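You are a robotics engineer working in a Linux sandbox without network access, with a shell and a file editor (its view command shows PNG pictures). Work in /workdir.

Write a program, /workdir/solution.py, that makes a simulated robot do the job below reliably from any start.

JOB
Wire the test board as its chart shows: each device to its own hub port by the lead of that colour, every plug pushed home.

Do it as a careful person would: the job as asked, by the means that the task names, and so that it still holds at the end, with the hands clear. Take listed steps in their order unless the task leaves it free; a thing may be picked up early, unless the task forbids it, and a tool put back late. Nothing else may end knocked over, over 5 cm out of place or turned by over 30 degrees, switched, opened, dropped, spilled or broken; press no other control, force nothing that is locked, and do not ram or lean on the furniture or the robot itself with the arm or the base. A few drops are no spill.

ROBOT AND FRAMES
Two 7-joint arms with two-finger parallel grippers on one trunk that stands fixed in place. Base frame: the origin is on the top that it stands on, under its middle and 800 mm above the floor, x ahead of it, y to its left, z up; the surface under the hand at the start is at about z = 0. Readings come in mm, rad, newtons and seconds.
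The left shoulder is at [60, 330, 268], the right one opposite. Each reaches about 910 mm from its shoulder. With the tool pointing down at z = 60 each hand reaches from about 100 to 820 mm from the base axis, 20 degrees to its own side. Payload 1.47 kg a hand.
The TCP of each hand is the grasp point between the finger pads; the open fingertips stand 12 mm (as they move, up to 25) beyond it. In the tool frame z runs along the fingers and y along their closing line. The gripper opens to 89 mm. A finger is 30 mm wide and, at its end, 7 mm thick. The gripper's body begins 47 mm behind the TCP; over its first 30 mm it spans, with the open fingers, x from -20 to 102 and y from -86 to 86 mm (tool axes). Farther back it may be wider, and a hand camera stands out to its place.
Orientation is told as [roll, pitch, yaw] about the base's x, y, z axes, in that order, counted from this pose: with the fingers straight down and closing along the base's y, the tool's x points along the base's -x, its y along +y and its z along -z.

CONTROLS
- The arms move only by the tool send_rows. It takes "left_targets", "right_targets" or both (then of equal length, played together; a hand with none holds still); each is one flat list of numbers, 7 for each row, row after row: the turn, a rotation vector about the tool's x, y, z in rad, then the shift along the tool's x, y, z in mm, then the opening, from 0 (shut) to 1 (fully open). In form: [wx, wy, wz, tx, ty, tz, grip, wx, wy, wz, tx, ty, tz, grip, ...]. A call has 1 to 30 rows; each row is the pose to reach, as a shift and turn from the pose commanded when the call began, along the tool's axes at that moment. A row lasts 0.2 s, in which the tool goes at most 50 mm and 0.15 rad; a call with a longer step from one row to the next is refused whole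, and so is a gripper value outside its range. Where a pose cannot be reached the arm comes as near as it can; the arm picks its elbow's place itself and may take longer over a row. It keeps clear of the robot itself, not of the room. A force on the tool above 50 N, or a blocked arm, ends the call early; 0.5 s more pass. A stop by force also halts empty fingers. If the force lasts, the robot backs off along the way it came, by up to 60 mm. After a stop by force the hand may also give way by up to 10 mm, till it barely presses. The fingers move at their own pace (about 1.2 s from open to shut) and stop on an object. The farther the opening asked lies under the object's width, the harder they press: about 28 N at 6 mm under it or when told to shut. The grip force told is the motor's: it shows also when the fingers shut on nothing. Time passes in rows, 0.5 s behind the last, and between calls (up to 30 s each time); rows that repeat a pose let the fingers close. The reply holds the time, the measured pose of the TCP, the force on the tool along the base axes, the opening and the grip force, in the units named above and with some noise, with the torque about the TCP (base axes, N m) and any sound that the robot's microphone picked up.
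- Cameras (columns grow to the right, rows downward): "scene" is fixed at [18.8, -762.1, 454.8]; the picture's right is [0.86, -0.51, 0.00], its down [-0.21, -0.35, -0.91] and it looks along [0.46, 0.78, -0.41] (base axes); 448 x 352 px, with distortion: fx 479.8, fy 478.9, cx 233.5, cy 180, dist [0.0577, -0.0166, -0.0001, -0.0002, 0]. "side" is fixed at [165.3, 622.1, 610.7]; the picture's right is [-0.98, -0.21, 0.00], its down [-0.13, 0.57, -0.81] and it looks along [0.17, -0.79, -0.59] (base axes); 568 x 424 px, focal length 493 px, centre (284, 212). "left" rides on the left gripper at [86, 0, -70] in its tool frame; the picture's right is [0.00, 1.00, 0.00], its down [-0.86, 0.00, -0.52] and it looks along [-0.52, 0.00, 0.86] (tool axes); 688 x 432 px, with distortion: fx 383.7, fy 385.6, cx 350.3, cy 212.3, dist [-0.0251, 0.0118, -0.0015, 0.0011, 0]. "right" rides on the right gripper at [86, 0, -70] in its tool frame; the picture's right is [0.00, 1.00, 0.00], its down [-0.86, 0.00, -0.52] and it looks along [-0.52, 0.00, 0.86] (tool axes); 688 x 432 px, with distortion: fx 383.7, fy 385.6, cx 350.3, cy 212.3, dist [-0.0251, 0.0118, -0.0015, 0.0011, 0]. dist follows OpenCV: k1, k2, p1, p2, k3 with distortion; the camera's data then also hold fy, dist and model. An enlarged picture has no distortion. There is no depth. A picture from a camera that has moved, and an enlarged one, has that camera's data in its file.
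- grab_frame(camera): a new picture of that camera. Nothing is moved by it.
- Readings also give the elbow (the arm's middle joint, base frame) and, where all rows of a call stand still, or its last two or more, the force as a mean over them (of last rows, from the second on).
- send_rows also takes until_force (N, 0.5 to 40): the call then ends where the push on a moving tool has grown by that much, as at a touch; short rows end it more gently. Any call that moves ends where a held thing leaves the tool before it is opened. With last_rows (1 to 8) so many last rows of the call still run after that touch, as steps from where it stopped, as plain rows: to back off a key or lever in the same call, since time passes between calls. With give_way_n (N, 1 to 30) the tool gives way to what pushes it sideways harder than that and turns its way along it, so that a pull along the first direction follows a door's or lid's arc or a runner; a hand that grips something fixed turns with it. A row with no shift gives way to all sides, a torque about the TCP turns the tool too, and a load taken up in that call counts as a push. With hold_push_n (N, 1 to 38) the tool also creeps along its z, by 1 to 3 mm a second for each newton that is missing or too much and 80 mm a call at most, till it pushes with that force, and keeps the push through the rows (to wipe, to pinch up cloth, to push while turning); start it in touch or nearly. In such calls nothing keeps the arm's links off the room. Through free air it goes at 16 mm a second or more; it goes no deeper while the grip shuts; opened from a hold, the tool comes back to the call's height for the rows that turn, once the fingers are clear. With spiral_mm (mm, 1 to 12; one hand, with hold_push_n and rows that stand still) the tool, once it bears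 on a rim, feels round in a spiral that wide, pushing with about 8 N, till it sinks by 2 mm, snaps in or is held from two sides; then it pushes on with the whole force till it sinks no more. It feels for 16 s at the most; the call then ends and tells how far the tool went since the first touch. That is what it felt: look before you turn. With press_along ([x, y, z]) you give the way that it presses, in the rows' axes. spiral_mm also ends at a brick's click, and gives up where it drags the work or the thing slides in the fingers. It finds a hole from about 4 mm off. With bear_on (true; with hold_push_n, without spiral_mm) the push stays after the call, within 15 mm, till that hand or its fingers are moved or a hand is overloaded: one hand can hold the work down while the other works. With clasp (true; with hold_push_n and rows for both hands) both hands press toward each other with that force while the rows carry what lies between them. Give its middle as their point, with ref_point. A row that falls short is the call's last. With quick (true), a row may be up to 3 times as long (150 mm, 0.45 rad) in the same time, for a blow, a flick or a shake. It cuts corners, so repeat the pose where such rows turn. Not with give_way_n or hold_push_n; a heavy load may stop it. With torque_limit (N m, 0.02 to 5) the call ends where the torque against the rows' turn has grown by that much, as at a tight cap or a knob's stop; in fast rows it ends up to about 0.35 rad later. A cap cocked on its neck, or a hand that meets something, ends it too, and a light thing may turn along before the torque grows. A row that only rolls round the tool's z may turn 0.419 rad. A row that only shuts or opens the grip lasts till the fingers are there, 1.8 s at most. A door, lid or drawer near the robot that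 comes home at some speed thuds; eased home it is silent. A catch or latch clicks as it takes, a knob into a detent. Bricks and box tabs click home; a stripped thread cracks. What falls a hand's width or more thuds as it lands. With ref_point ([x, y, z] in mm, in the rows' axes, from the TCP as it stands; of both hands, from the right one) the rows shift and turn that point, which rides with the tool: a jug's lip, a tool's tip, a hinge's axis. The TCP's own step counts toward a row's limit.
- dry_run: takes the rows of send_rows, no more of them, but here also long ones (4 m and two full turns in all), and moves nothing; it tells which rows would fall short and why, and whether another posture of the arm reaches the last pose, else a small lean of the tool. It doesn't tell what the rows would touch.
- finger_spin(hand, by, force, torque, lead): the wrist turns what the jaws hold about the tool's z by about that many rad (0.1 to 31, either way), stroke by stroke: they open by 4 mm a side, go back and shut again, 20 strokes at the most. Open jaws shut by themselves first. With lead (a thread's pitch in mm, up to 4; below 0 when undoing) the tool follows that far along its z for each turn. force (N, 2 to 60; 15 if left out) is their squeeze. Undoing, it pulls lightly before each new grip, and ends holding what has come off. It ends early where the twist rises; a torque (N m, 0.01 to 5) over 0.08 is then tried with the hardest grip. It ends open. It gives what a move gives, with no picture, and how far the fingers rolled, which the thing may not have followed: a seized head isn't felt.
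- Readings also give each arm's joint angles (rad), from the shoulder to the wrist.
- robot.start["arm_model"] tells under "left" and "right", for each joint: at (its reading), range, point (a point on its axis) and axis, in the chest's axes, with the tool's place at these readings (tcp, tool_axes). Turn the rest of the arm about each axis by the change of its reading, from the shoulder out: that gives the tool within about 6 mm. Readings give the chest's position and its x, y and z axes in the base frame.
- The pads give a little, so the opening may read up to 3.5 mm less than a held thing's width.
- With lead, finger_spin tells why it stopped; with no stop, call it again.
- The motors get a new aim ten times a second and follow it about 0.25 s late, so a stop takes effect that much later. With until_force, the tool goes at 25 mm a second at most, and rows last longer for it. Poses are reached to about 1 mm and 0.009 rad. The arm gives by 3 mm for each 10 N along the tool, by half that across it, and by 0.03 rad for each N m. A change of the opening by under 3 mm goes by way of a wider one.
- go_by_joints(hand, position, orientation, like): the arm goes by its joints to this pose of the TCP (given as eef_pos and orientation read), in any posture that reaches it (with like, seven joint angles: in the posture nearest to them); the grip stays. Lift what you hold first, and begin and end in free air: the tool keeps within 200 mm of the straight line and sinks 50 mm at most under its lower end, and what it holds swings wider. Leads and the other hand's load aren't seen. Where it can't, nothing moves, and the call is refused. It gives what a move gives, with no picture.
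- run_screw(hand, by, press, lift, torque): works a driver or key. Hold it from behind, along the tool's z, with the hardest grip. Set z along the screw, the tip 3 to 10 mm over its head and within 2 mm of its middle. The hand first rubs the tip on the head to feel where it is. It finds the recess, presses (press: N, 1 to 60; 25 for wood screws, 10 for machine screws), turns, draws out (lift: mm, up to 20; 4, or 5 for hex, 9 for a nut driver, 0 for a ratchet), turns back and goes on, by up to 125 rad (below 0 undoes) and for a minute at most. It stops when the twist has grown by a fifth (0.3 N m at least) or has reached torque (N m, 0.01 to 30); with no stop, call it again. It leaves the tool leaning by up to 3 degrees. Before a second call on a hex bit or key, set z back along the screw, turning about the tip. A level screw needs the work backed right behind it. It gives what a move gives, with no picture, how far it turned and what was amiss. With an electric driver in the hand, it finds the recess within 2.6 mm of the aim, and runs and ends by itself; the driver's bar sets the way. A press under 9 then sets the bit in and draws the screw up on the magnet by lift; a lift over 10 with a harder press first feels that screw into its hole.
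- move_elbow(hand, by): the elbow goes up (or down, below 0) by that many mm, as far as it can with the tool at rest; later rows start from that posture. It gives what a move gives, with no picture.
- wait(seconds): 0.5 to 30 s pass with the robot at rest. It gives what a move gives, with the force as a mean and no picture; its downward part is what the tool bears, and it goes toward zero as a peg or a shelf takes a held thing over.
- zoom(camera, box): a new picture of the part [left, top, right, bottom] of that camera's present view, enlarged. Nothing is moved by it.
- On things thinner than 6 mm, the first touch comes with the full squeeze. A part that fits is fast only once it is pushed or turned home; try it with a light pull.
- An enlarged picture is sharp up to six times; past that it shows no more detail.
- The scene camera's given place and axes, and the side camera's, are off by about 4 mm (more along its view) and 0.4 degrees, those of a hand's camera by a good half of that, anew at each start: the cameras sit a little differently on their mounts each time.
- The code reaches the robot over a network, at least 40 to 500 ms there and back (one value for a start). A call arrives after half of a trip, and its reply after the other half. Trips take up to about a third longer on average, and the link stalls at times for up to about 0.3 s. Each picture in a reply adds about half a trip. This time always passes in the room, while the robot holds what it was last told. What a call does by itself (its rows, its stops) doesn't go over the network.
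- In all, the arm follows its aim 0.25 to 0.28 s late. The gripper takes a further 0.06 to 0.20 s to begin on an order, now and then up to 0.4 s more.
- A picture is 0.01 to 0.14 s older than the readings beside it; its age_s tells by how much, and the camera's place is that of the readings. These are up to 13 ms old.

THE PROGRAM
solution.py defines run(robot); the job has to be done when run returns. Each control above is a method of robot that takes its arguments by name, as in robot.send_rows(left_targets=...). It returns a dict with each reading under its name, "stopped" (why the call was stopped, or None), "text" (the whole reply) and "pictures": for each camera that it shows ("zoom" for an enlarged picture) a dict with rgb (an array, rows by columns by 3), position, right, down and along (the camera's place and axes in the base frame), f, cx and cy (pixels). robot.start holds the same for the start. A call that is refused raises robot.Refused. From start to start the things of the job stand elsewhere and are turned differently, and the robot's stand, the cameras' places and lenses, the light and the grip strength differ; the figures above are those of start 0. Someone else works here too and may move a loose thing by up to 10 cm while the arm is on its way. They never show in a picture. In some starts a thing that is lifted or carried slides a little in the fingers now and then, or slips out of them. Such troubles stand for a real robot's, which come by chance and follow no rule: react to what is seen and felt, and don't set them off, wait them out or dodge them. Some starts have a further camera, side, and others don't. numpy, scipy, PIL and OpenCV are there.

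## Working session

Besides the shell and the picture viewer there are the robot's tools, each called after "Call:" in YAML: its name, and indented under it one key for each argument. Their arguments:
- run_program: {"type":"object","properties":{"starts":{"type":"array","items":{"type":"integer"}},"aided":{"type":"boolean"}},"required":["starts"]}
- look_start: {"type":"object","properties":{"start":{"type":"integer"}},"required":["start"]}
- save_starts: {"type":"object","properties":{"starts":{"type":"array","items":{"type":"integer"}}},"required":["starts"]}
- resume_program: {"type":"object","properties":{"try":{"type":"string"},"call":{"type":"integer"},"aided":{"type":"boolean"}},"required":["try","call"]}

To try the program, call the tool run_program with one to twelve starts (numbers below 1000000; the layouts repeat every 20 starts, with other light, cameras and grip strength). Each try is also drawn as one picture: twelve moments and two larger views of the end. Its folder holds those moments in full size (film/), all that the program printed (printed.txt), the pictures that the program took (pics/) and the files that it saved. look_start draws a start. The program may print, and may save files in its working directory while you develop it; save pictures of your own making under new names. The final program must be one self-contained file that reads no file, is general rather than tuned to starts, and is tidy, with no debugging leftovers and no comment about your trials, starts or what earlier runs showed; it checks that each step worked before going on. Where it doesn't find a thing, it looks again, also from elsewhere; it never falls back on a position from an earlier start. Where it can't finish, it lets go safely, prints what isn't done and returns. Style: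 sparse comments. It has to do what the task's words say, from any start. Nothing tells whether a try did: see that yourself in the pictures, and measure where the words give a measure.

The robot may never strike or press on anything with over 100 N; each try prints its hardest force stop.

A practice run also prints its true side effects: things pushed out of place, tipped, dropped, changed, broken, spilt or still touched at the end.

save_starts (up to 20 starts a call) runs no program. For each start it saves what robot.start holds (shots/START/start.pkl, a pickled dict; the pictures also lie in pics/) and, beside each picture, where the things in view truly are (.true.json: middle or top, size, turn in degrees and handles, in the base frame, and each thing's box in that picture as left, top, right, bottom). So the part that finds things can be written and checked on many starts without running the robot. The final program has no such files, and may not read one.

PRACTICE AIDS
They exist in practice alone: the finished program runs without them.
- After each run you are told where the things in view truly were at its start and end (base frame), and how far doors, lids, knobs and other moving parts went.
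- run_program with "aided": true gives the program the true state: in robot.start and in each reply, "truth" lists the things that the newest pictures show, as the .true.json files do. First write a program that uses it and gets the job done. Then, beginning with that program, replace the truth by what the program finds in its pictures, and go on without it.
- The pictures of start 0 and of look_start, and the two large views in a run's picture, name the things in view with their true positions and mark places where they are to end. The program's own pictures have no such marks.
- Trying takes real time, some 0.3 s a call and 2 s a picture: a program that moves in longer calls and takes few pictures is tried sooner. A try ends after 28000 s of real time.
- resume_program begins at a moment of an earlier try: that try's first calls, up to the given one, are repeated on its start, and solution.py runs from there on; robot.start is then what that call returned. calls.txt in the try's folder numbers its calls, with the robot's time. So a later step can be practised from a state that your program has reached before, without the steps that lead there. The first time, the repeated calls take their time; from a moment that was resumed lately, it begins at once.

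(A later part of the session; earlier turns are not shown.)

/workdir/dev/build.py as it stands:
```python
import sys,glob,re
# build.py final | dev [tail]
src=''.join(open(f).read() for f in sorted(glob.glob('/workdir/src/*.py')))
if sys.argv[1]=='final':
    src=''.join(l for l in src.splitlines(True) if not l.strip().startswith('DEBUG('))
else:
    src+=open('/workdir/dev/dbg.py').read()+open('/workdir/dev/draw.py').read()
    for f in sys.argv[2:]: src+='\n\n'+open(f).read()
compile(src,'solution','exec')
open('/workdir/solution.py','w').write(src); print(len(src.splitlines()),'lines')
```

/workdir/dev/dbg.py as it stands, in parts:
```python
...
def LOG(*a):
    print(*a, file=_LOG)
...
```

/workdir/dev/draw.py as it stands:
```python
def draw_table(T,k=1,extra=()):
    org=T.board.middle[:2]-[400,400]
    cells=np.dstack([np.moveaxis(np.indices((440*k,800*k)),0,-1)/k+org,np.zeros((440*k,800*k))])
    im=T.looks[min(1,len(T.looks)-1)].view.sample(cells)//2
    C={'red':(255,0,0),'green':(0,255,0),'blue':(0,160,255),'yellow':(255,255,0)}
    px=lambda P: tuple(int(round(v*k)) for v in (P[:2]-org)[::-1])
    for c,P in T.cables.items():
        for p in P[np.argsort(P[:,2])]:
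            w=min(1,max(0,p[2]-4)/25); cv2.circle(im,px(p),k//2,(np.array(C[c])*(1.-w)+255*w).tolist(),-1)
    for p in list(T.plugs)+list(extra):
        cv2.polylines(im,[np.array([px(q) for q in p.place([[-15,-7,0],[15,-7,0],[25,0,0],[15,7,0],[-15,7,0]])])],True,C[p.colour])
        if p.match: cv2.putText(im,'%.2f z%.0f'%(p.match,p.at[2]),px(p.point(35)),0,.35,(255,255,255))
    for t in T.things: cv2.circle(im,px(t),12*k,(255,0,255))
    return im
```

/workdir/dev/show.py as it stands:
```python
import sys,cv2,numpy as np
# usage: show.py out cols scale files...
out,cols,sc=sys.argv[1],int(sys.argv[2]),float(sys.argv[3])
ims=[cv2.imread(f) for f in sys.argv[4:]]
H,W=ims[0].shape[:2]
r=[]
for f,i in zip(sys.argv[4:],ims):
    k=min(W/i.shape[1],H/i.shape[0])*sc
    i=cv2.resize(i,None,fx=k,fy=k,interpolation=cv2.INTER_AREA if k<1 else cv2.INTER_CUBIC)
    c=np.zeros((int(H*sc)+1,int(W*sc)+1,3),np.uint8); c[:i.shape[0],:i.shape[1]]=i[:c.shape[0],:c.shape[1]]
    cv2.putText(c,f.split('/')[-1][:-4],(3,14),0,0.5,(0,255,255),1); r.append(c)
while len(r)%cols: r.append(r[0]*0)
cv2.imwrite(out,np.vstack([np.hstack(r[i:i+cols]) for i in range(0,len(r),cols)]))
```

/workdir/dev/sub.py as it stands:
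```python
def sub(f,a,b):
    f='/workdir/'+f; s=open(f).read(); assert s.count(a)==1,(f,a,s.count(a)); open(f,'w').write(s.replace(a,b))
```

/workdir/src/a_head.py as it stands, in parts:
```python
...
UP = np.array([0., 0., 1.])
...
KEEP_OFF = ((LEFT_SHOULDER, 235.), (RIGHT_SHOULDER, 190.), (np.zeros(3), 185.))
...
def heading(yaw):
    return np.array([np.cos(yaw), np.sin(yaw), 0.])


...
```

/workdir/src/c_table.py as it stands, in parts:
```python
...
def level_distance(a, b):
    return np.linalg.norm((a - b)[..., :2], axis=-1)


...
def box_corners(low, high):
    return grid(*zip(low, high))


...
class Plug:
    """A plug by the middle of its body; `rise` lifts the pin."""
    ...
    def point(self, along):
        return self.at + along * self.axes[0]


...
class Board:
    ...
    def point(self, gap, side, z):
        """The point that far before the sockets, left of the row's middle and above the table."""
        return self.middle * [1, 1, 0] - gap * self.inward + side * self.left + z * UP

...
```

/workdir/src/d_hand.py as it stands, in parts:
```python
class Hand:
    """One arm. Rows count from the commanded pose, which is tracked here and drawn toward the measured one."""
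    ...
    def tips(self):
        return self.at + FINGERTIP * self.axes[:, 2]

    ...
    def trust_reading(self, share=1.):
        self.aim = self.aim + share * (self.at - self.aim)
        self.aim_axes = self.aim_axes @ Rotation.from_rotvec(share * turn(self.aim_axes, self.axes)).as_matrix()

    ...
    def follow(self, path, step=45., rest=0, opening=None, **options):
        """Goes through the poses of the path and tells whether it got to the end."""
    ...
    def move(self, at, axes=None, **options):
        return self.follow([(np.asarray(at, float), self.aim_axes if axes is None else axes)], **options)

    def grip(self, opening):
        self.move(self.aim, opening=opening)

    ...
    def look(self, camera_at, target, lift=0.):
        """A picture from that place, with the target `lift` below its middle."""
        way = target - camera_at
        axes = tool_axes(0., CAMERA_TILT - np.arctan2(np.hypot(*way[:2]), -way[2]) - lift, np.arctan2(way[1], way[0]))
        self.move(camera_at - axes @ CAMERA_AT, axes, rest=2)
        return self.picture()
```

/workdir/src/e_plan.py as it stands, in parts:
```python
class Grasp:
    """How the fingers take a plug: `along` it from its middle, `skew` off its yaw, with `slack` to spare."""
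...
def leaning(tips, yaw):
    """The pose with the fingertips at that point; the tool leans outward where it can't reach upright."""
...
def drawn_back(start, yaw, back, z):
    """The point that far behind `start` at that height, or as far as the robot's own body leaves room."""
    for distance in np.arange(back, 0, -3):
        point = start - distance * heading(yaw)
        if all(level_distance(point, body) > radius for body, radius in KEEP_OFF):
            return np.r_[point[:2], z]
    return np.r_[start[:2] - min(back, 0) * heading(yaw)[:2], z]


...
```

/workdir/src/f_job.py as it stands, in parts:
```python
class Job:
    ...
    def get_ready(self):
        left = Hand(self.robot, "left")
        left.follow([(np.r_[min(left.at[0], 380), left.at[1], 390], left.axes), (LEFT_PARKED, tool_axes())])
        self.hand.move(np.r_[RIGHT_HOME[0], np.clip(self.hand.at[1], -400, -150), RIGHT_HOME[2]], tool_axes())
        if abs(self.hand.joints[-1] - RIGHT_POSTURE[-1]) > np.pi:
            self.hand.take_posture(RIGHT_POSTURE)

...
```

View /workdir/start0/pics/000_side.png

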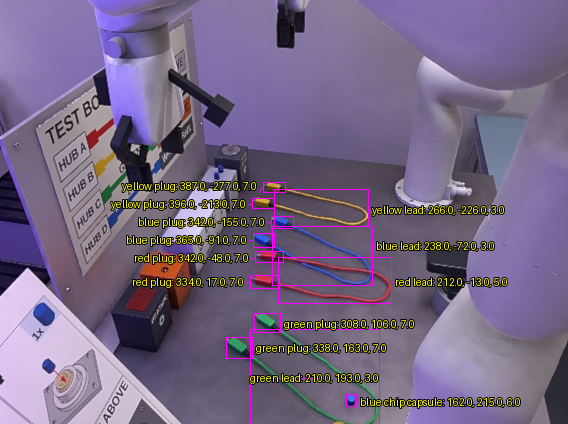

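```bash
cd /workdir && cat > dev/e9.py <<'E'
import os
exec(open('/workdir/dev/variants.py').read())
def things(r):
    t=r.get('truth'); return t['things'] if isinstance(t,dict) else t
def box_for(pic,lo,hi):
    A=np.array([pic['right'],pic['down'],pic['along']]); q=(box_corners(lo,hi)-pic['position'])@A.T
    px=q[:,:2]/q[:,2:]*pic['f']+[pic['cx'],pic['cy']]; size=pic['rgb'].shape[1::-1]
    return [int(v) for v in np.r_[np.clip(px.min(0),0,size),np.clip(px.max(0),0,size)]]
def run(robot):
    start=int(os.getcwd().split('start')[-1]); name,which,path,opts=VARIANTS[(start//20)%50]
    job=Job(robot); job.get_ready(); hand=job.hand
    T=things(robot.start)
    cap=np.array([t for t in T if 'capsule' in t['name']][0]['centre'])
    P=sorted([t for t in T if t['name']=='green plug'],key=lambda t:t['centre'][1])
    plugs=[Plug('green',t['centre'],np.radians(t['yaw']+90)) for t in P]
    plugs=[Plug('green',p.point(1),p.yaw) for p in plugs]
    plug,other=plugs if which=='R' else plugs[::-1]
    left=Hand(robot,'left')
    if opts.get('film'):
        view=left.look(np.array([400.,cap[1]+190,400.]),cap+[20,-10,30],-.25)
    def shot(tag):
        if opts.get('film'):
            r=robot.zoom(camera='scene',box=box_for(robot.start['pictures']['scene'],cap+[-50,-40,-6],cap+[130,10,110]))
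            robot.zoom(camera='left',box=box_for(view.picture,cap+[-50,-110,-6],cap+[110,50,70]))
        else: r=robot.grab_frame(camera='scene')
        c=[(t['centre'],t['yaw'],t['tilt']) for t in things(r) or [] if 'capsule' in t['name']]
        LOG('SHOT',tag,hand.tips.round(),c)
    g=Grasp(plug)
    hand.follow([(g.above+60*UP,g.axes),(g.at+12*UP,g.axes)],opening=g.opening,rest=1); hand.trust_reading()
    hand.move(g.at,step=4.); hand.grip(0.)
    s=hand.tips; toward=heading(plug.yaw+np.pi/2); toward*=np.sign((other.at-plug.at)@toward)
    LOG('VARIANT',name,which,cap)
    for rise,back,side,*more in path:
        yaw=plug.yaw+(more[0] if more else 0)
        ok=hand.follow([leaning(drawn_back(s+side*toward,plug.yaw,back,s[2]+rise),yaw)],step=5.,rest=1)
        if rise>=opts.get('from',100): shot((rise,back,side,ok))
    over=other.at+[40,0,0]
    hand.follow([leaning(drawn_back(over+opts.get('out',0)*toward,0.,50,410),0.)],step=5.); shot(410)
    hand.follow([leaning(drawn_back(over+opts.get('out',0)*toward,0.,20,525),0.)],step=5.); shot(525)
E
cat > dev/variants.py <<'E'
F={'film':True}
VARIANTS=[
('now','R',[(40,10,0),(80,32,0),(120,62,0),(160,98,0),(190,112,0),(220,125,0),(270,110,0),(320,95,0)],F),
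('left','L',[(40,10,0),(80,32,0),(120,62,15),(160,90,50),(180,100,75),(200,110,100),(260,110,130),(330,90,130)],dict(F,out=50)),
('over','R',[(40,10,0),(80,32,0),(120,62,10),(160,98,35),(190,105,55),(220,110,75),(280,90,90),(330,60,90)],F),
('leftup','L',[(40,10,0),(80,32,0),(120,62,0),(160,98,0),(190,110,20),(220,125,60),(260,125,110),(330,110,130)],dict(F,out=50)),
]
E
python3 dev/build.py dev dev/e9.py
```

```text
1205 lines
```

Call:
run_program:
  starts: [1000,1020,1040,1060]
  aided: true

```text
start 1000: the program ran to its end; ended at 49 s after 33 calls; force stops 0; side effects: tb green lead b is still touched; picture: runs/011_start1000/film.png
truly, at the start (base frame, mm): green lead middle [210.0, 193.0, 3.0]; green plug middle [338.0, 163.0, 7.0], turned -118.0 degrees; green plug middle [308.0, 106.0, 7.0], turned -118.0 degrees; red lead middle [212.0, -13.0, 5.0]; red plug middle [334.0, 17.0, 7.0], turned -95.0 degrees; red plug middle [342.0, -48.0, 7.0], turned -90.0 degrees; blue lead middle [238.0, -72.0, 3.0]; blue plug middle [365.0, -91.0, 7.0], turned -117.0 degrees; blue plug middle [342.0, -155.0, 7.0], turned -111.0 degrees; yellow lead middle [266.0, -226.0, 3.0]; yellow plug middle [396.0, -213.0, 7.0], turned -98.0 degrees; yellow plug middle [387.0, -277.0, 7.0], turned -98.0 degrees; blue chip capsule middle [162.0, 215.0, 6.0], turned 180.0 degrees; brass ballast ring middle [172.0, 265.0, 6.0], turned 180.0 degrees
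truly, at the end (base frame, mm): green lead middle [298.0, 164.0, 327.0]; green plug middle [285.0, 180.0, 98.0], turned 110.0 degrees; green plug middle [360.0, 161.0, 527.0], turned -82.0 degrees; red lead middle [212.0, -13.0, 5.0]; red plug middle [334.0, 17.0, 7.0], turned -95.0 degrees; red plug middle [342.0, -48.0, 7.0], turned -90.0 degrees; blue lead middle [238.0, -72.0, 3.0]; blue plug middle [365.0, -91.0, 7.0], turned -117.0 degrees; blue plug middle [342.0, -155.0, 7.0], turned -111.0 degrees; yellow lead middle [266.0, -226.0, 3.0]; yellow plug middle [396.0, -213.0, 7.0], turned -98.0 degrees; yellow plug middle [387.0, -277.0, 7.0], turned -98.0 degrees; carrier leaflet middle [449.0, 520.0, 133.0], turned -90.0 degrees; red funnel insert middle [230.0, 445.0, 14.0], turned 180.0 degrees; ribbed carrier foot middle [197.0, 510.0, 9.0], turned 180.0 degrees; numbered carrier body middle [168.0, 442.0, 15.0], turned -160.0 degrees

start 1020: the program ran to its end; ended at 62 s after 33 calls; force stops 0; side effects: tb green lead a is still touched; picture: runs/011_start1020/film.png
truly, at the start (base frame, mm): green lead middle [210.0, 193.0, 3.0]; green plug middle [338.0, 163.0, 7.0], turned -118.0 degrees; green plug middle [308.0, 106.0, 7.0], turned -118.0 degrees; red lead middle [212.0, -13.0, 5.0]; red plug middle [334.0, 17.0, 7.0], turned -95.0 degrees; red plug middle [342.0, -48.0, 7.0], turned -90.0 degrees; blue lead middle [238.0, -72.0, 3.0]; blue plug middle [365.0, -91.0, 7.0], turned -117.0 degrees; blue plug middle [342.0, -155.0, 7.0], turned -111.0 degrees; yellow lead middle [266.0, -226.0, 3.0]; yellow plug middle [396.0, -213.0, 7.0], turned -98.0 degrees; yellow plug middle [387.0, -277.0, 7.0], turned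 -98.0 degrees; blue chip capsule middle [162.0, 215.0, 6.0], turned 180.0 degrees; brass ballast ring middle [172.0, 265.0, 6.0], turned 180.0 degrees
truly, at the end (base frame, mm): green lead middle [236.0, 75.0, 336.0]; green plug middle [309.0, 62.0, 527.0], turned -88.0 degrees; green plug middle [232.0, 59.0, 108.0], turned 109.0 degrees; red lead middle [212.0, -13.0, 5.0]; red plug middle [334.0, 17.0, 7.0], turned -95.0 degrees; red plug middle [342.0, -48.0, 7.0], turned -90.0 degrees; blue lead middle [238.0, -72.0, 3.0]; blue plug middle [365.0, -91.0, 7.0], turned -117.0 degrees; blue plug middle [342.0, -155.0, 7.0], turned -111.0 degrees; yellow lead middle [266.0, -226.0, 3.0]; yellow plug middle [396.0, -213.0, 7.0], turned -98.0 degrees; yellow plug middle [387.0, -277.0, 7.0], turned -98.0 degrees; carrier leaflet middle [449.0, 520.0, 133.0], turned -90.0 degrees; red funnel insert middle [230.0, 445.0, 14.0], turned 180.0 degrees; ribbed carrier foot middle [197.0, 510.0, 9.0], turned 180.0 degrees; numbered carrier body middle [168.0, 442.0, 15.0], turned -160.0 degrees

start 1040: the program ran to its end; ended at 54 s after 33 calls; force stops 0; side effects: tb green lead b is still touched; picture: runs/011_start1040/film.png
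truly, at the start (base frame, mm): green lead middle [210.0, 193.0, 3.0]; green plug middle [338.0, 163.0, 7.0], turned -118.0 degrees; green plug middle [308.0, 106.0, 7.0], turned -118.0 degrees; red lead middle [212.0, -13.0, 5.0]; red plug middle [334.0, 17.0, 7.0], turned -95.0 degrees; red plug middle [342.0, -48.0, 7.0], turned -90.0 degrees; blue lead middle [238.0, -72.0, 3.0]; blue plug middle [365.0, -91.0, 7.0], turned -117.0 degrees; blue plug middle [342.0, -155.0, 7.0], turned -111.0 degrees; yellow lead middle [266.0, -226.0, 3.0]; yellow plug middle [396.0, -213.0, 7.0], turned -98.0 degrees; yellow plug middle [387.0, -277.0, 7.0], turned -98.0 degrees; blue chip capsule middle [162.0, 215.0, 6.0], turned 180.0 degrees; brass ballast ring middle [172.0, 265.0, 6.0], turned 180.0 degrees
truly, at the end (base frame, mm): green lead middle [300.0, 164.0, 326.0]; green plug middle [287.0, 180.0, 98.0], turned 111.0 degrees; green plug middle [362.0, 162.0, 527.0], turned -82.0 degrees; red lead middle [212.0, -13.0, 5.0]; red plug middle [334.0, 17.0, 7.0], turned -95.0 degrees; red plug middle [342.0, -48.0, 7.0], turned -90.0 degrees; blue lead middle [238.0, -72.0, 3.0]; blue plug middle [365.0, -91.0, 7.0], turned -117.0 degrees; blue plug middle [342.0, -155.0, 7.0], turned -111.0 degrees; yellow lead middle [266.0, -226.0, 3.0]; yellow plug middle [396.0, -213.0, 7.0], turned -98.0 degrees; yellow plug middle [387.0, -277.0, 7.0], turned -98.0 degrees; carrier leaflet middle [449.0, 520.0, 133.0], turned -90.0 degrees; red funnel insert middle [230.0, 445.0, 14.0], turned 180.0 degrees; ribbed carrier foot middle [197.0, 510.0, 9.0], turned 180.0 degrees; numbered carrier body middle [168.0, 442.0, 15.0], turned -160.0 degrees

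start 1060: the program ran to its end; ended at 51 s after 33 calls; force stops 0; side effects: tb green lead a is still touched; picture: runs/011_start1060/film.png
truly, at the start (base frame, mm): green lead middle [210.0, 193.0, 3.0]; green plug middle [338.0, 163.0, 7.0], turned -118.0 degrees; green plug middle [308.0, 106.0, 7.0], turned -118.0 degrees; red lead middle [212.0, -13.0, 5.0]; red plug middle [334.0, 17.0, 7.0], turned -95.0 degrees; red plug middle [342.0, -48.0, 7.0], turned -90.0 degrees; blue lead middle [238.0, -72.0, 3.0]; blue plug middle [365.0, -91.0, 7.0], turned -117.0 degrees; blue plug middle [342.0, -155.0, 7.0], turned -111.0 degrees; yellow lead middle [266.0, -226.0, 3.0]; yellow plug middle [396.0, -213.0, 7.0], turned -98.0 degrees; yellow plug middle [387.0, -277.0, 7.0], turned -98.0 degrees; blue chip capsule middle [162.0, 215.0, 6.0], turned 180.0 degrees
truly, at the end (base frame, mm): green lead middle [235.0, 74.0, 336.0]; green plug middle [309.0, 61.0, 527.0], turned -88.0 degrees; green plug middle [231.0, 59.0, 108.0], turned 109.0 degrees; red lead middle [212.0, -13.0, 5.0]; red plug middle [334.0, 17.0, 7.0], turned -95.0 degrees; red plug middle [342.0, -48.0, 7.0], turned -90.0 degrees; blue lead middle [238.0, -72.0, 3.0]; blue plug middle [365.0, -91.0, 7.0], turned -117.0 degrees; blue plug middle [342.0, -155.0, 7.0], turned -111.0 degrees; yellow lead middle [266.0, -226.0, 3.0]; yellow plug middle [396.0, -213.0, 7.0], turned -98.0 degrees; yellow plug middle [387.0, -277.0, 7.0], turned -98.0 degrees; carrier leaflet middle [449.0, 520.0, 133.0], turned -90.0 degrees; red funnel insert middle [230.0, 445.0, 14.0], turned 180.0 degrees; ribbed carrier foot middle [197.0, 510.0, 9.0], turned 180.0 degrees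; numbered carrier body middle [168.0, 442.0, 15.0], turned -160.0 degrees
```

```bash
cd /workdir && grep -hE "SHOT|VARIANT" runs/011_*/log.txt | cut -c1-110; ls runs/011_start1000/pics | head -30 | tr '\n' ' '; cat > dev/strip.py <<'E'
import sys,glob,cv2,numpy as np
# strip.py width first last runs... : zoom pairs as rows
W,a,b=int(sys.argv[1]),int(sys.argv[2]),int(sys.argv[3]); rows=[]
for d in sys.argv[4:]:
    Z=[f for f in sorted(glob.glob(d+'/pics/*zoom*.png'))]
    for k in (0,1):
        ims=[cv2.imread(f) for f in Z[k::2][a:b]]
        rows.append(np.hstack([cv2.resize(i,(W,int(W*i.shape[0]/i.shape[1])),interpolation=cv2.INTER_AREA) for i in ims]))
w=max(r.shape[1] for r in rows)
cv2.imwrite('/workdir/v/a.png',np.vstack([np.pad(r,((0,3),(0,w-r.shape[1]),(0,0))) for r in rows]))
E
python3 dev/strip.py 260 0 6 runs/011_start1000 runs/011_start1020
```

```text
VARIANT now R [162. 215.   6.]
SHOT (120, 62, 0, True) [250. 137. 124.] [([162.0, 215.0, 6.0], 180.0, 0)]
SHOT (160, 98, 0, True) [219. 153. 165.] [([162.0, 215.0, 6.0], 180.0, 0)]
SHOT (190, 112, 0, True) [217. 155. 195.] [([162.0, 215.0, 6.0], -180.0, 0)]
SHOT (220, 125, 0, True) [218. 154. 224.] [([162.0, 215.0, 6.0], -180.0, 0)]
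SHOT (270, 110, 0, True) [218. 152. 275.] [([162.0, 215.0, 6.0], -180.0, 0)]
SHOT (320, 95, 0, True) [222. 152. 325.] [([162.0, 215.0, 6.0], -180.0, 0)]
SHOT 410 [329. 162. 411.] []
SHOT 525 [358. 163. 524.] []
VARIANT left L [162. 215.   6.]
SHOT (120, 62, 15, True) [274. 182. 126.] [([162.0, 215.0, 6.0], 180.0, 0)]
SHOT (160, 90, 50, True) [232. 165. 166.] [([162.0, 215.0, 6.0], 180.0, 0)]
SHOT (180, 100, 75, True) [211. 148. 185.] [([162.0, 215.0, 6.0], 180.0, 0)]
SHOT (200, 110, 100, True) [191. 130. 206.] [([162.0, 215.0, 6.0], 180.0, 0)]
SHOT (260, 110, 130, True) [177. 103. 265.] [([162.0, 215.0, 6.0], 180.0, 0)]
SHOT (330, 90, 130, True) [194.  94. 335.] [([162.0, 215.0, 6.0], 180.0, 0)]
SHOT 410 [275.  62. 411.] []
SHOT 525 [305.  62. 525.] []
VARIANT over R [162. 215.   6.]
SHOT (120, 62, 10, True) [254. 146. 126.] [([162.0, 215.0, 6.0], 180.0, 0)]
SHOT (160, 98, 35, True) [242. 181. 165.] [([162.0, 215.0, 6.0], 180.0, 0)]
SHOT (190, 105, 55, True) [257. 196. 196.] [([162.0, 215.0, 6.0], 180.0, 0)]
SHOT (220, 110, 75, True) [267. 214. 226.] [([162.0, 215.0, 6.0], 180.0, 0)]
SHOT (280, 90, 90, True) [273. 227. 285.] [([162.0, 215.0, 6.0], 180.0, 0)]
SHOT (330, 60, 90, True) [295. 216. 336.] [([162.0, 215.0, 6.0], 180.0, 0)]
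SHOT 410 [329. 163. 410.] []
SHOT 525 [359. 163. 525.] []
VARIANT leftup L [162. 215.   6.]
SHOT (120, 62, 0, True) [278. 195. 126.] [([162.0, 215.0, 6.0], 180.0, 0)]
SHOT (160, 98, 0, True) [260. 204. 166.] [([162.0, 215.0, 6.0], 180.0, 0)]
SHOT (190, 110, 20, True) [248. 189. 196.] [([162.0, 215.0, 6.0], 180.0, 0)]
SHOT (220, 125, 60, True) [221. 158. 226.] [([162.0, 215.0, 6.0], 180.0, 0)]
SHOT (260, 125, 110, True) [176. 124. 266.] [([162.0, 215.0, 6.0], 180.0, 0)]
SHOT (330, 110, 130, True) [176. 103. 336.] [([162.0, 215.0, 6.0], 180.0, 0)]
SHOT 410 [275.  62. 410.] []
SHOT 525 [305.  61. 525.] []
000_left.json 000_left.png 000_right.json 000_right.png 000_scene.json 000_scene.png 000_side.json 000_side.png 005_left.json 005_left.png 014_zoom.json 014_zoom.png 015_zoom.json 015_zoom.png 018_zoom.json 018_zoom.png 019_zoom.json 019_zoom.png 021_zoom.json 021_zoom.png 022_zoom.json 022_zoom.png 024_zoom.json 024_zoom.png 026_zoom.json 026_zoom.png 028_zoom.json 028_zoom.png 029_zoom.json 029_zoom.png 
```

View /workdir/v/a.png

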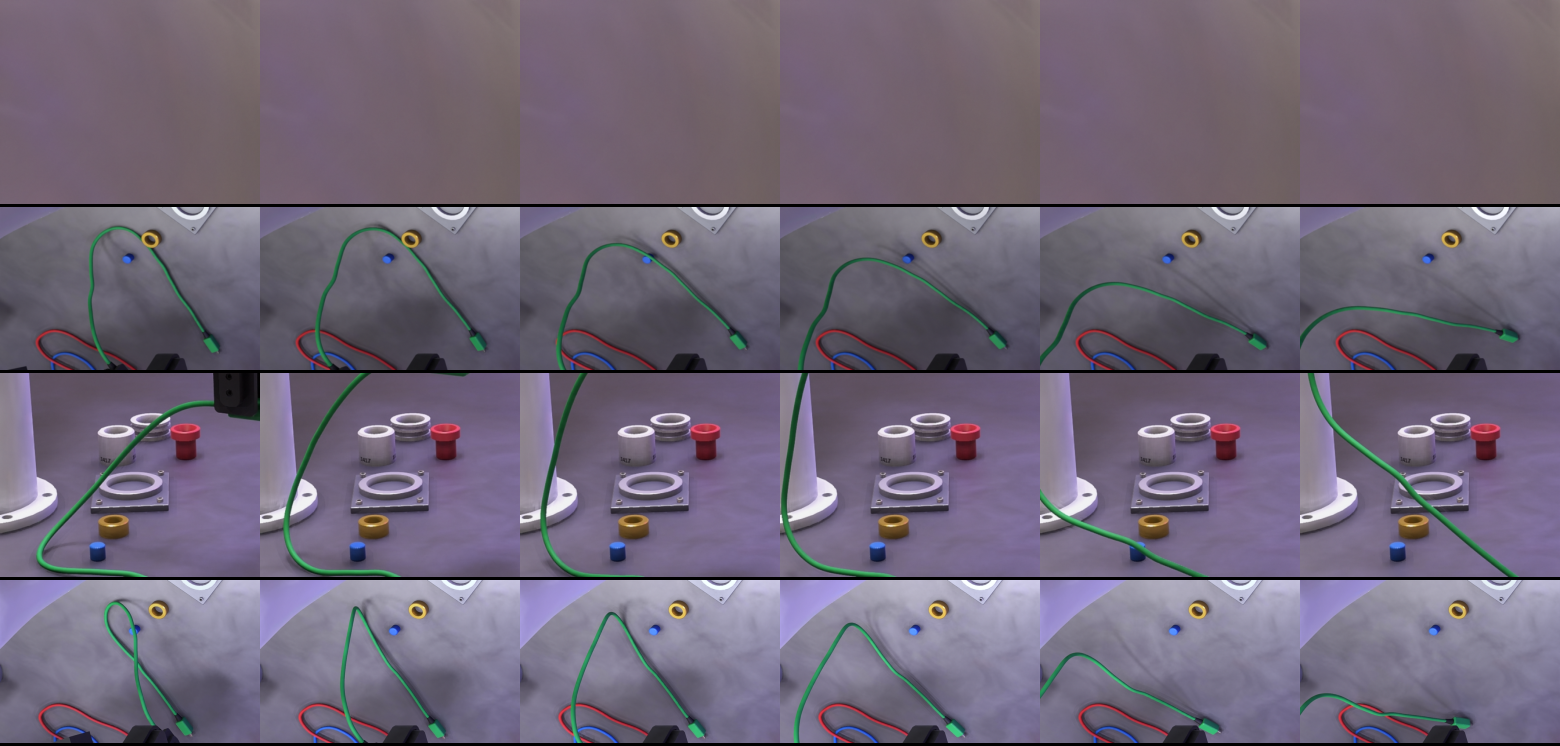

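```bash
cd /workdir && cat > dev/variants.py <<'E'
F={'film':True,'from':40}
VARIANTS=[
('left','L',[(40,10,0),(80,32,0),(120,62,15),(160,90,50),(200,110,100),(260,110,130),(330,90,130)],dict(F,out=0)),
]*50
E
python3 - <<'E'
exec(open('/workdir/dev/sub.py').read())
sub('src/e_plan.py','''    for distance in np.arange(back, 0, -3):
        point = start - distance * heading(yaw)
        if all(level_distance(point, body) > radius for body, radius in KEEP_OFF):
            return np.r_[point[:2], z]
    return np.r_[start[:2] - min(back, 0) * heading(yaw)[:2], z]
''','''    for distance in np.arange(back, -100, -3):
        point = start - distance * heading(yaw)
        if all(level_distance(point, body) > radius for body, radius in KEEP_OFF):
            break
    return np.r_[point[:2], z]
''')
E
python3 dev/build.py dev dev/e9.py
```

```text
1205 lines
```

Call:
run_program:
  starts: [1002,1004,1006,1010,1011,1018,1019]
  aided: true

```text
start 1002: the program ran to its end; ended at 55 s after 34 calls; force stops 0; side effects: tb green lead a is still touched; picture: runs/012_start1002/film.png
truly, at the start (base frame, mm): green lead middle [236.0, 179.0, 3.0]; green plug middle [362.0, 143.0, 7.0], turned -120.0 degrees; green plug middle [330.0, 88.0, 7.0], turned -120.0 degrees; red lead middle [215.0, 0.0, 3.0]; red plug middle [345.0, 18.0, 7.0], turned -96.0 degrees; red plug middle [338.0, -45.0, 7.0], turned -96.0 degrees; blue lead middle [279.0, -129.0, 3.0]; blue plug middle [404.0, -95.0, 7.0], turned -89.0 degrees; blue plug middle [406.0, -159.0, 7.0], turned -89.0 degrees; yellow lead middle [194.0, -312.0, 3.0]; yellow plug middle [294.0, -228.0, 7.0], turned -64.0 degrees; yellow plug middle [322.0, -286.0, 7.0], turned -64.0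 degrees; blue chip capsule middle [162.0, 215.0, 6.0], turned -180.0 degrees; brass ballast ring middle [172.0, 265.0, 6.0], turned 180.0 degrees
truly, at the end (base frame, mm): green lead middle [281.0, 102.0, 334.0]; green plug middle [353.0, 87.0, 529.0], turned -87.0 degrees; green plug middle [278.0, 84.0, 106.0], turned 113.0 degrees; red lead middle [215.0, 0.0, 3.0]; red plug middle [345.0, 18.0, 7.0], turned -96.0 degrees; red plug middle [338.0, -45.0, 7.0], turned -96.0 degrees; blue lead middle [279.0, -129.0, 3.0]; blue plug middle [404.0, -95.0, 7.0], turned -89.0 degrees; blue plug middle [406.0, -159.0, 7.0], turned -89.0 degrees; yellow lead middle [194.0, -312.0, 3.0]; yellow plug middle [294.0, -228.0, 7.0], turned -64.0 degrees; yellow plug middle [322.0, -286.0, 7.0], turned -64.0 degrees; carrier leaflet middle [449.0, 520.0, 133.0], turned -90.0 degrees; red funnel insert middle [230.0, 445.0, 14.0], turned 180.0 degrees; ribbed carrier foot middle [197.0, 510.0, 9.0], turned 180.0 degrees; numbered carrier body middle [168.0, 442.0, 15.0], turned -160.0 degrees

start 1004: the program ran to its end; ended at 49 s after 34 calls; force stops 0; side effects: tb green lead a is still touched; picture: runs/012_start1004/film.png
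truly, at the start (base frame, mm): green lead middle [214.0, 157.0, 3.0]; green plug middle [344.0, 148.0, 7.0], turned -108.0 degrees; green plug middle [324.0, 88.0, 7.0], turned -108.0 degrees; red lead middle [212.0, -9.0, 3.0]; red plug middle [332.0, 41.0, 7.0], turned -82.0 degrees; red plug middle [342.0, -22.0, 7.0], turned -82.0 degrees; blue lead middle [290.0, -170.0, 3.0]; blue plug middle [388.0, -84.0, 7.0], turned -63.0 degrees; blue plug middle [417.0, -141.0, 7.0], turned -63.0 degrees; yellow lead middle [204.0, -228.0, 4.0]; yellow plug middle [333.0, -229.0, 7.0], turned -105.0 degrees; yellow plug middle [319.0, -293.0, 7.0], turned -105.0 degrees; blue chip capsule middle [162.0, 215.0, 6.0], turned 180.0 degrees
truly, at the end (base frame, mm): green lead middle [275.0, 101.0, 336.0]; green plug middle [347.0, 87.0, 530.0], turned -87.0 degrees; green plug middle [272.0, 83.0, 108.0], turned 112.0 degrees; red lead middle [212.0, -9.0, 3.0]; red plug middle [332.0, 41.0, 7.0], turned -82.0 degrees; red plug middle [342.0, -22.0, 7.0], turned -82.0 degrees; blue lead middle [290.0, -170.0, 3.0]; blue plug middle [388.0, -84.0, 7.0], turned -63.0 degrees; blue plug middle [417.0, -141.0, 7.0], turned -63.0 degrees; yellow lead middle [204.0, -228.0, 4.0]; yellow plug middle [333.0, -229.0, 7.0], turned -105.0 degrees; yellow plug middle [319.0, -293.0, 7.0], turned -105.0 degrees; carrier leaflet middle [449.0, 520.0, 133.0], turned -90.0 degrees; red funnel insert middle [230.0, 445.0, 14.0], turned 180.0 degrees; ribbed carrier foot middle [197.0, 510.0, 9.0], turned 180.0 degrees; numbered carrier body middle [168.0, 442.0, 15.0], turned -160.0 degrees

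start 1006: the program ran to its end; ended at 51 s after 34 calls; force stops 0; side effects: tb green lead a is still touched; picture: runs/012_start1006/film.png
truly, at the start (base frame, mm): green lead middle [225.0, 190.0, 3.0]; green plug middle [355.0, 186.0, 7.0], turned -106.0 degrees; green plug middle [337.0, 124.0, 7.0], turned -106.0 degrees; red lead middle [248.0, -23.0, 3.0]; red plug middle [374.0, 10.0, 7.0], turned -89.0 degrees; red plug middle [375.0, -54.0, 7.0], turned -89.0 degrees; blue lead middle [258.0, -134.0, 3.0]; blue plug middle [387.0, -113.0, 7.0], turned -95.0 degrees; blue plug middle [381.0, -177.0, 7.0], turned -95.0 degrees; yellow lead middle [215.0, -254.0, 3.0]; yellow plug middle [341.0, -221.0, 7.0], turned -89.0 degrees; yellow plug middle [342.0, -285.0, 7.0], turned -89.0 degrees; blue chip capsule middle [162.0, 215.0, 6.0], turned 180.0 degrees
truly, at the end (base frame, mm): green lead middle [289.0, 138.0, 333.0]; green plug middle [360.0, 122.0, 529.0], turned -84.0 degrees; green plug middle [288.0, 121.0, 105.0], turned 117.0 degrees; red lead middle [248.0, -23.0, 3.0]; red plug middle [374.0, 10.0, 7.0], turned -89.0 degrees; red plug middle [375.0, -54.0, 7.0], turned -89.0 degrees; blue lead middle [258.0, -134.0, 3.0]; blue plug middle [387.0, -113.0, 7.0], turned -95.0 degrees; blue plug middle [381.0, -177.0, 7.0], turned -95.0 degrees; yellow lead middle [215.0, -254.0, 3.0]; yellow plug middle [341.0, -221.0, 7.0], turned -89.0 degrees; yellow plug middle [342.0, -285.0, 7.0], turned -89.0 degrees; carrier leaflet middle [449.0, 520.0, 133.0], turned -90.0 degrees; red funnel insert middle [230.0, 445.0, 14.0], turned 180.0 degrees; ribbed carrier foot middle [197.0, 510.0, 9.0], turned 180.0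 degrees; numbered carrier body middle [168.0, 442.0, 15.0], turned -160.0 degrees

start 1010: the program ran to its end; ended at 62 s after 34 calls; force stops 0; side effects: tb green lead a is still touched; picture: runs/012_start1010/film.png
truly, at the start (base frame, mm): green lead middle [201.0, 180.0, 3.0]; green plug middle [332.0, 186.0, 7.0], turned -102.0 degrees; green plug middle [319.0, 123.0, 7.0], turned -102.0 degrees; red lead middle [251.0, -23.0, 3.0]; red plug middle [378.0, 5.0, 7.0], turned -92.0 degrees; red plug middle [376.0, -59.0, 7.0], turned -92.0 degrees; blue lead middle [243.0, -137.0, 3.0]; blue plug middle [372.0, -121.0, 7.0], turned -97.0 degrees; blue plug middle [365.0, -184.0, 7.0], turned -97.0 degrees; yellow lead middle [232.0, -297.0, 3.0]; yellow plug middle [358.0, -266.0, 7.0], turned -90.0 degrees; yellow plug middle [358.0, -330.0, 7.0], turned -90.0 degrees; blue chip capsule middle [161.0, 210.0, 6.0], turned -176.0 degrees; brass ballast ring middle [172.0, 265.0, 6.0], turned 180.0 degrees
truly, at the end (base frame, mm): green lead middle [272.0, 139.0, 331.0]; green plug middle [344.0, 124.0, 526.0], turned -85.0 degrees; green plug middle [271.0, 122.0, 103.0], turned 116.0 degrees; red lead middle [251.0, -23.0, 3.0]; red plug middle [378.0, 5.0, 7.0], turned -92.0 degrees; red plug middle [376.0, -59.0, 7.0], turned -92.0 degrees; blue lead middle [243.0, -137.0, 3.0]; blue plug middle [372.0, -121.0, 7.0], turned -97.0 degrees; blue plug middle [365.0, -184.0, 7.0], turned -97.0 degrees; yellow lead middle [232.0, -297.0, 3.0]; yellow plug middle [358.0, -266.0, 7.0], turned -90.0 degrees; yellow plug middle [358.0, -330.0, 7.0], turned -90.0 degrees; carrier leaflet middle [449.0, 520.0, 133.0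], turned -90.0 degrees; red funnel insert middle [230.0, 445.0, 14.0], turned 180.0 degrees; ribbed carrier foot middle [197.0, 510.0, 9.0], turned 180.0 degrees; numbered carrier body middle [168.0, 442.0, 15.0], turned -160.0 degrees

start 1011: the program ran to its end; ended at 59 s after 35 calls; force stops 0; side effects: tb green lead a is still touched; picture: runs/012_start1011/film.png
truly, at the start (base frame, mm): green lead middle [217.0, 178.0, 3.0]; green plug middle [353.0, 177.0, 7.0], turned -120.0 degrees; green plug middle [321.0, 121.0, 7.0], turned -120.0 degrees; red lead middle [240.0, -14.0, 3.0]; red plug middle [346.0, 63.0, 7.0], turned -68.0 degrees; red plug middle [370.0, 4.0, 7.0], turned -68.0 degrees; blue lead middle [246.0, -133.0, 3.0]; blue plug middle [370.0, -94.0, 7.0], turned -86.0 degrees; blue plug middle [375.0, -158.0, 7.0], turned -86.0 degrees; yellow lead middle [244.0, -228.0, 3.0]; yellow plug middle [375.0, -231.0, 7.0], turned -106.0 degrees; yellow plug middle [357.0, -292.0, 7.0], turned -106.0 degrees; blue chip capsule middle [162.0, 215.0, 6.0], turned 180.0 degrees
truly, at the end (base frame, mm): green lead middle [276.0, 122.0, 332.0]; green plug middle [346.0, 119.0, 528.0], turned -85.0 degrees; green plug middle [278.0, 107.0, 107.0], turned 132.0 degrees; red lead middle [240.0, -14.0, 3.0]; red plug middle [346.0, 63.0, 7.0], turned -68.0 degrees; red plug middle [370.0, 4.0, 7.0], turned -68.0 degrees; blue lead middle [246.0, -133.0, 3.0]; blue plug middle [370.0, -94.0, 7.0], turned -86.0 degrees; blue plug middle [375.0, -158.0, 7.0], turned -86.0 degrees; yellow lead middle [244.0, -228.0, 3.0]; yellow plug middle [375.0, -231.0, 7.0], turned -106.0 degrees; yellow plug middle [357.0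, -292.0, 7.0], turned -106.0 degrees; carrier leaflet middle [449.0, 520.0, 133.0], turned -90.0 degrees; red funnel insert middle [230.0, 445.0, 14.0], turned 180.0 degrees; ribbed carrier foot middle [197.0, 510.0, 9.0], turned -180.0 degrees; numbered carrier body middle [168.0, 442.0, 15.0], turned -160.0 degrees

start 1018: the program ran to its end; ended at 53 s after 34 calls; force stops 0; side effects: tb green lead a is still touched; picture: runs/012_start1018/film.png
truly, at the start (base frame, mm): green lead middle [203.0, 159.0, 3.0]; green plug middle [334.0, 137.0, 7.0], turned -117.0 degrees; green plug middle [305.0, 80.0, 7.0], turned -117.0 degrees; red lead middle [272.0, 27.0, 3.0]; red plug middle [401.0, 12.0, 7.0], turned -111.0 degrees; red plug middle [379.0, -48.0, 7.0], turned -111.0 degrees; blue lead middle [268.0, -174.0, 4.0]; blue plug middle [381.0, -118.0, 7.0], turned -75.0 degrees; blue plug middle [398.0, -180.0, 7.0], turned -75.0 degrees; yellow lead middle [186.0, -175.0, 3.0]; yellow plug middle [315.0, -192.0, 7.0], turned -112.0 degrees; yellow plug middle [292.0, -252.0, 7.0], turned -112.0 degrees; blue chip capsule middle [162.0, 215.0, 6.0], turned 180.0 degrees
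truly, at the end (base frame, mm): green lead middle [258.0, 92.0, 331.0]; green plug middle [330.0, 82.0, 524.0], turned -88.0 degrees; green plug middle [257.0, 74.0, 103.0], turned 116.0 degrees; red lead middle [272.0, 27.0, 3.0]; red plug middle [401.0, 12.0, 7.0], turned -111.0 degrees; red plug middle [379.0, -48.0, 7.0], turned -111.0 degrees; blue lead middle [268.0, -174.0, 4.0]; blue plug middle [381.0, -118.0, 7.0], turned -75.0 degrees; blue plug middle [398.0, -180.0, 7.0], turned -75.0 degrees; yellow lead middle [186.0, -175.0, 3.0]; yellow plug middle [315.0, -192.0, 7.0], turned -112.0 degrees; yellow plug middle [292.0, -252.0, 7.0], turned -112.0 degrees; carrier leaflet middle [449.0, 520.0, 133.0], turned -90.0 degrees; red funnel insert middle [230.0, 445.0, 14.0], turned 180.0 degrees; ribbed carrier foot middle [197.0, 510.0, 9.0], turned 180.0 degrees; numbered carrier body middle [168.0, 442.0, 15.0], turned -160.0 degrees

start 1019: the program ran to its end; ended at 63 s after 34 calls; force stops 0; side effects: tb green lead a is still touched; picture: runs/012_start1019/film.png
truly, at the start (base frame, mm): green lead middle [185.0, 246.0, 3.0]; green plug middle [312.0, 213.0, 7.0], turned -119.0 degrees; green plug middle [281.0, 157.0, 7.0], turned -119.0 degrees; red lead middle [272.0, 55.0, 3.0]; red plug middle [383.0, 124.0, 7.0], turned -72.0 degrees; red plug middle [402.0, 64.0, 7.0], turned -72.0 degrees; blue lead middle [236.0, -43.0, 3.0]; blue plug middle [359.0, 0.0, 7.0], turned -85.0 degrees; blue plug middle [365.0, -64.0, 7.0], turned -85.0 degrees; yellow lead middle [213.0, -171.0, 3.0]; yellow plug middle [343.0, -174.0, 7.0], turned -105.0 degrees; yellow plug middle [326.0, -235.0, 7.0], turned -105.0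 degrees; blue chip capsule middle [162.0, 265.0, 6.0], turned 180.0 degrees; brass ballast ring middle [172.0, 315.0, 6.0], turned 180.0 degrees
truly, at the end (base frame, mm): green lead middle [231.0, 170.0, 334.0]; green plug middle [304.0, 155.0, 528.0], turned -85.0 degrees; green plug middle [230.0, 154.0, 106.0], turned 118.0 degrees; red lead middle [272.0, 55.0, 3.0]; red plug middle [383.0, 124.0, 7.0], turned -72.0 degrees; red plug middle [402.0, 64.0, 7.0], turned -72.0 degrees; blue lead middle [236.0, -43.0, 3.0]; blue plug middle [359.0, 0.0, 7.0], turned -85.0 degrees; blue plug middle [365.0, -64.0, 7.0], turned -85.0 degrees; yellow lead middle [213.0, -171.0, 3.0]; yellow plug middle [343.0, -174.0, 7.0], turned -105.0 degrees; yellow plug middle [326.0, -235.0, 7.0], turned -105.0 degrees; carrier leaflet middle [449.0, 570.0, 133.0], turned -90.0 degrees; red funnel insert middle [230.0, 495.0, 14.0], turned 180.0 degrees; numbered carrier body middle [168.0, 492.0, 15.0], turned -160.0 degrees
```

```bash
cd /workdir && for d in runs/012_*; do echo $d $(grep -h SHOT $d/log.txt | sed -E 's/.*\] (\[.*\])$/\1/' | tr -d ' ' | sed 's/\.0//g' | uniq -c | tr -s ' \n' ' '); grep -c False $d/log.txt; done; cat > dev/strip.py <<'E'
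import sys,glob,cv2,numpy as np
# strip.py width first last which runs... : zoom pairs as rows
W,a,b=int(sys.argv[1]),int(sys.argv[2]),int(sys.argv[3]); rows=[]
for d in sys.argv[5:]:
    Z=[f for f in sorted(glob.glob(d+'/pics/*zoom*.png'))]
    for k in map(int,sys.argv[4]):
        ims=[cv2.imread(f) for f in Z[k::2][a:b]]
        rows.append(np.hstack([cv2.resize(i,(W,int(W*i.shape[0]/i.shape[1])),interpolation=cv2.INTER_AREA) for i in ims]))
w=max(r.shape[1] for r in rows)
cv2.imwrite('/workdir/v/a.png',np.vstack([np.pad(r,((0,3),(0,w-r.shape[1]),(0,0))) for r in rows]))
E
python3 dev/strip.py 260 0 6 1 runs/012_*
```

```text
runs/012_start1002 7 [([162,215,6],-180,0)] 2 []
0
runs/012_start1004 7 [([162,215,6],180,0)] 2 []
0
runs/012_start1006 7 [([162,215,6],180,0)] 2 []
0
runs/012_start1010 7 [([161,210,6],-176,0)] 2 []
0
runs/012_start1011 1 [([161,217,6],176,0)] 6 [([160,218,6],171,0)] 2 []
0
runs/012_start1018 1 [([162,216,6],177,0)] 6 [([162,216,6],176,0)] 2 []
0
runs/012_start1019 7 [([162,265,6],180,0)] 2 []
0
```

View /workdir/v/a.png

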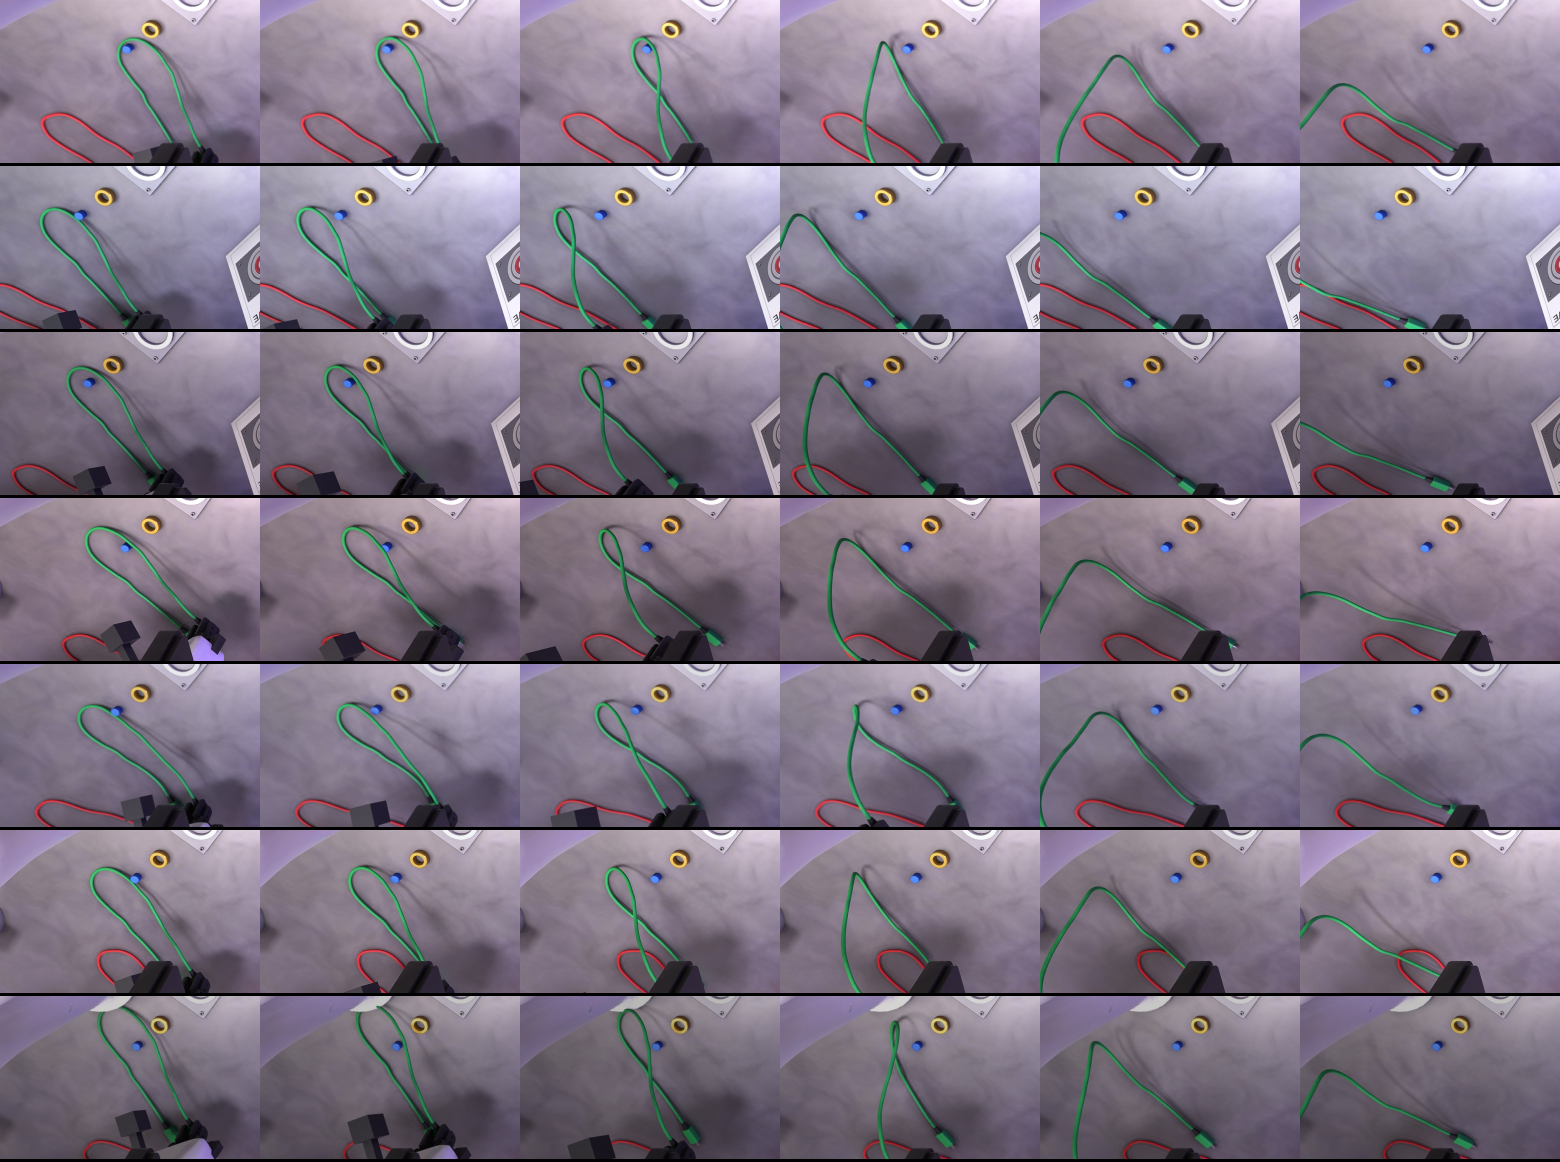

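```bash
cd /workdir && grep -n -A7 "STEP first ('red',) \[427.06" runs/010_start2/log.txt | cut -c1-260;  grep -n -B14 "MISHAP" runs/010_start12/log.txt | cut -c1-260 | tail -8; python3 dev/show.py v/a.png 3 0.66 $(ls runs/010_start2/table*.png | head -14) $(ls runs/010_start12/table*.png | sed -n 9,12p)
```

```text
347:STEP first ('red',) [427.06 -50.61   7.  ]
348-   mv 550.0 r [422.1 -50.5 125.5] rpy [-0.    0.   -0.03] err [ 0.9  0.9 -3.9] [1. 0. 3.] F [0.2 1.  0.2] w 19.3  
349-   pic 52 None [ 0.88  0.11 -0.22  2.24  0.03  0.8  -2.47] cpu 56.3
350-close r 0.70 [0 1 0] 0 -> r 0.90 [-1  1  0] -0 -5.0 -0.03 19.0
351-   mv 551.2 r [421.3 -50.9  80.5] rpy [-0.    0.   -0.04] err [1.5 1.3 0.4] [ 4. -0. -2.] F [-0.3 -0.5  0.1] w 19.3  
352-   mv 552.6 r [421.3 -50.9  42.5] rpy [-0.    0.   -0.03] err [ 0.  -0.  28.8] [ 2. -0. -4.] F [ 0.3 -0.4 -0.5] w 19.3 {'until_force': 3.0} ["stopped in row 4 (right hand): the force on the tool changed by as much as was asked; the commanded pose now lies 
353-MISHAP the hand was stopped
354-   mv 553.5 r [421.3 -50.9  71.3] rpy [-0.    0.   -0.03] err [0.1 0.1 0.3] [0. 0. 0.] F [ 0.3  0.8 -0.1] w 19.3  
326-landing 5 [ 343.48 -284.34    7.  ] -0.59
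327-   mv 504.4 r [233.6 -92.5 435. ] rpy [0.   0.01 0.  ] err [ 141.4 -115.7 -362.9] [-2.  5. -0.] F [-2.4 -0.6  0.2] w 14.0 {'until_force': 4.0} ["stopped in row 4 (right hand): the force on the tool changed by as much as was asked; the commanded pose now li
328-   mv 507.6 r [ 364.2 -241.2   90. ] rpy [ 0.   -0.   -0.43] err [1.  1.2 1.3] [-2. -3. -3.] F [ 0.9  2.9 -1.8] w 14.0 {'until_force': 7.0} 
329-   mv 511.0 r [ 364.2 -241.2   31. ] rpy [ 0.   -0.   -0.43] err [ 0.9 -0.7  0.8] [-2. -3. -3.] F [0.2 1.  0. ] w 14.0 {'until_force': 3.0} ["stopped in row 8 (right hand): the force on the tool changed by as much as was asked; the commanded pose now lies 
330-   mv 511.8 r [ 365.1 -241.9   31.8] rpy [ 0.   -0.   -0.43] err [0. 0. 0.] [-0.  0. -0.] F [-0.2  1.3  0.2] w 14.0  
331-   mv 512.9 r [ 365.1 -241.9   31.8] rpy [ 0.   -0.   -0.44] err [-0.1  0.   0. ] [ 0. -0.  5.] F [-0.7  0.1  0.1] w 24.0  
332-   mv 514.5 r [ 365.  -241.9  101.8] rpy [ 0.   -0.   -0.44] err [-0.9  0.9  0. ] [ 0. -0.  1.] F [ 0.1  2.3 -1.2] w 24.5  
333:MISHAP the hand was stopped
```

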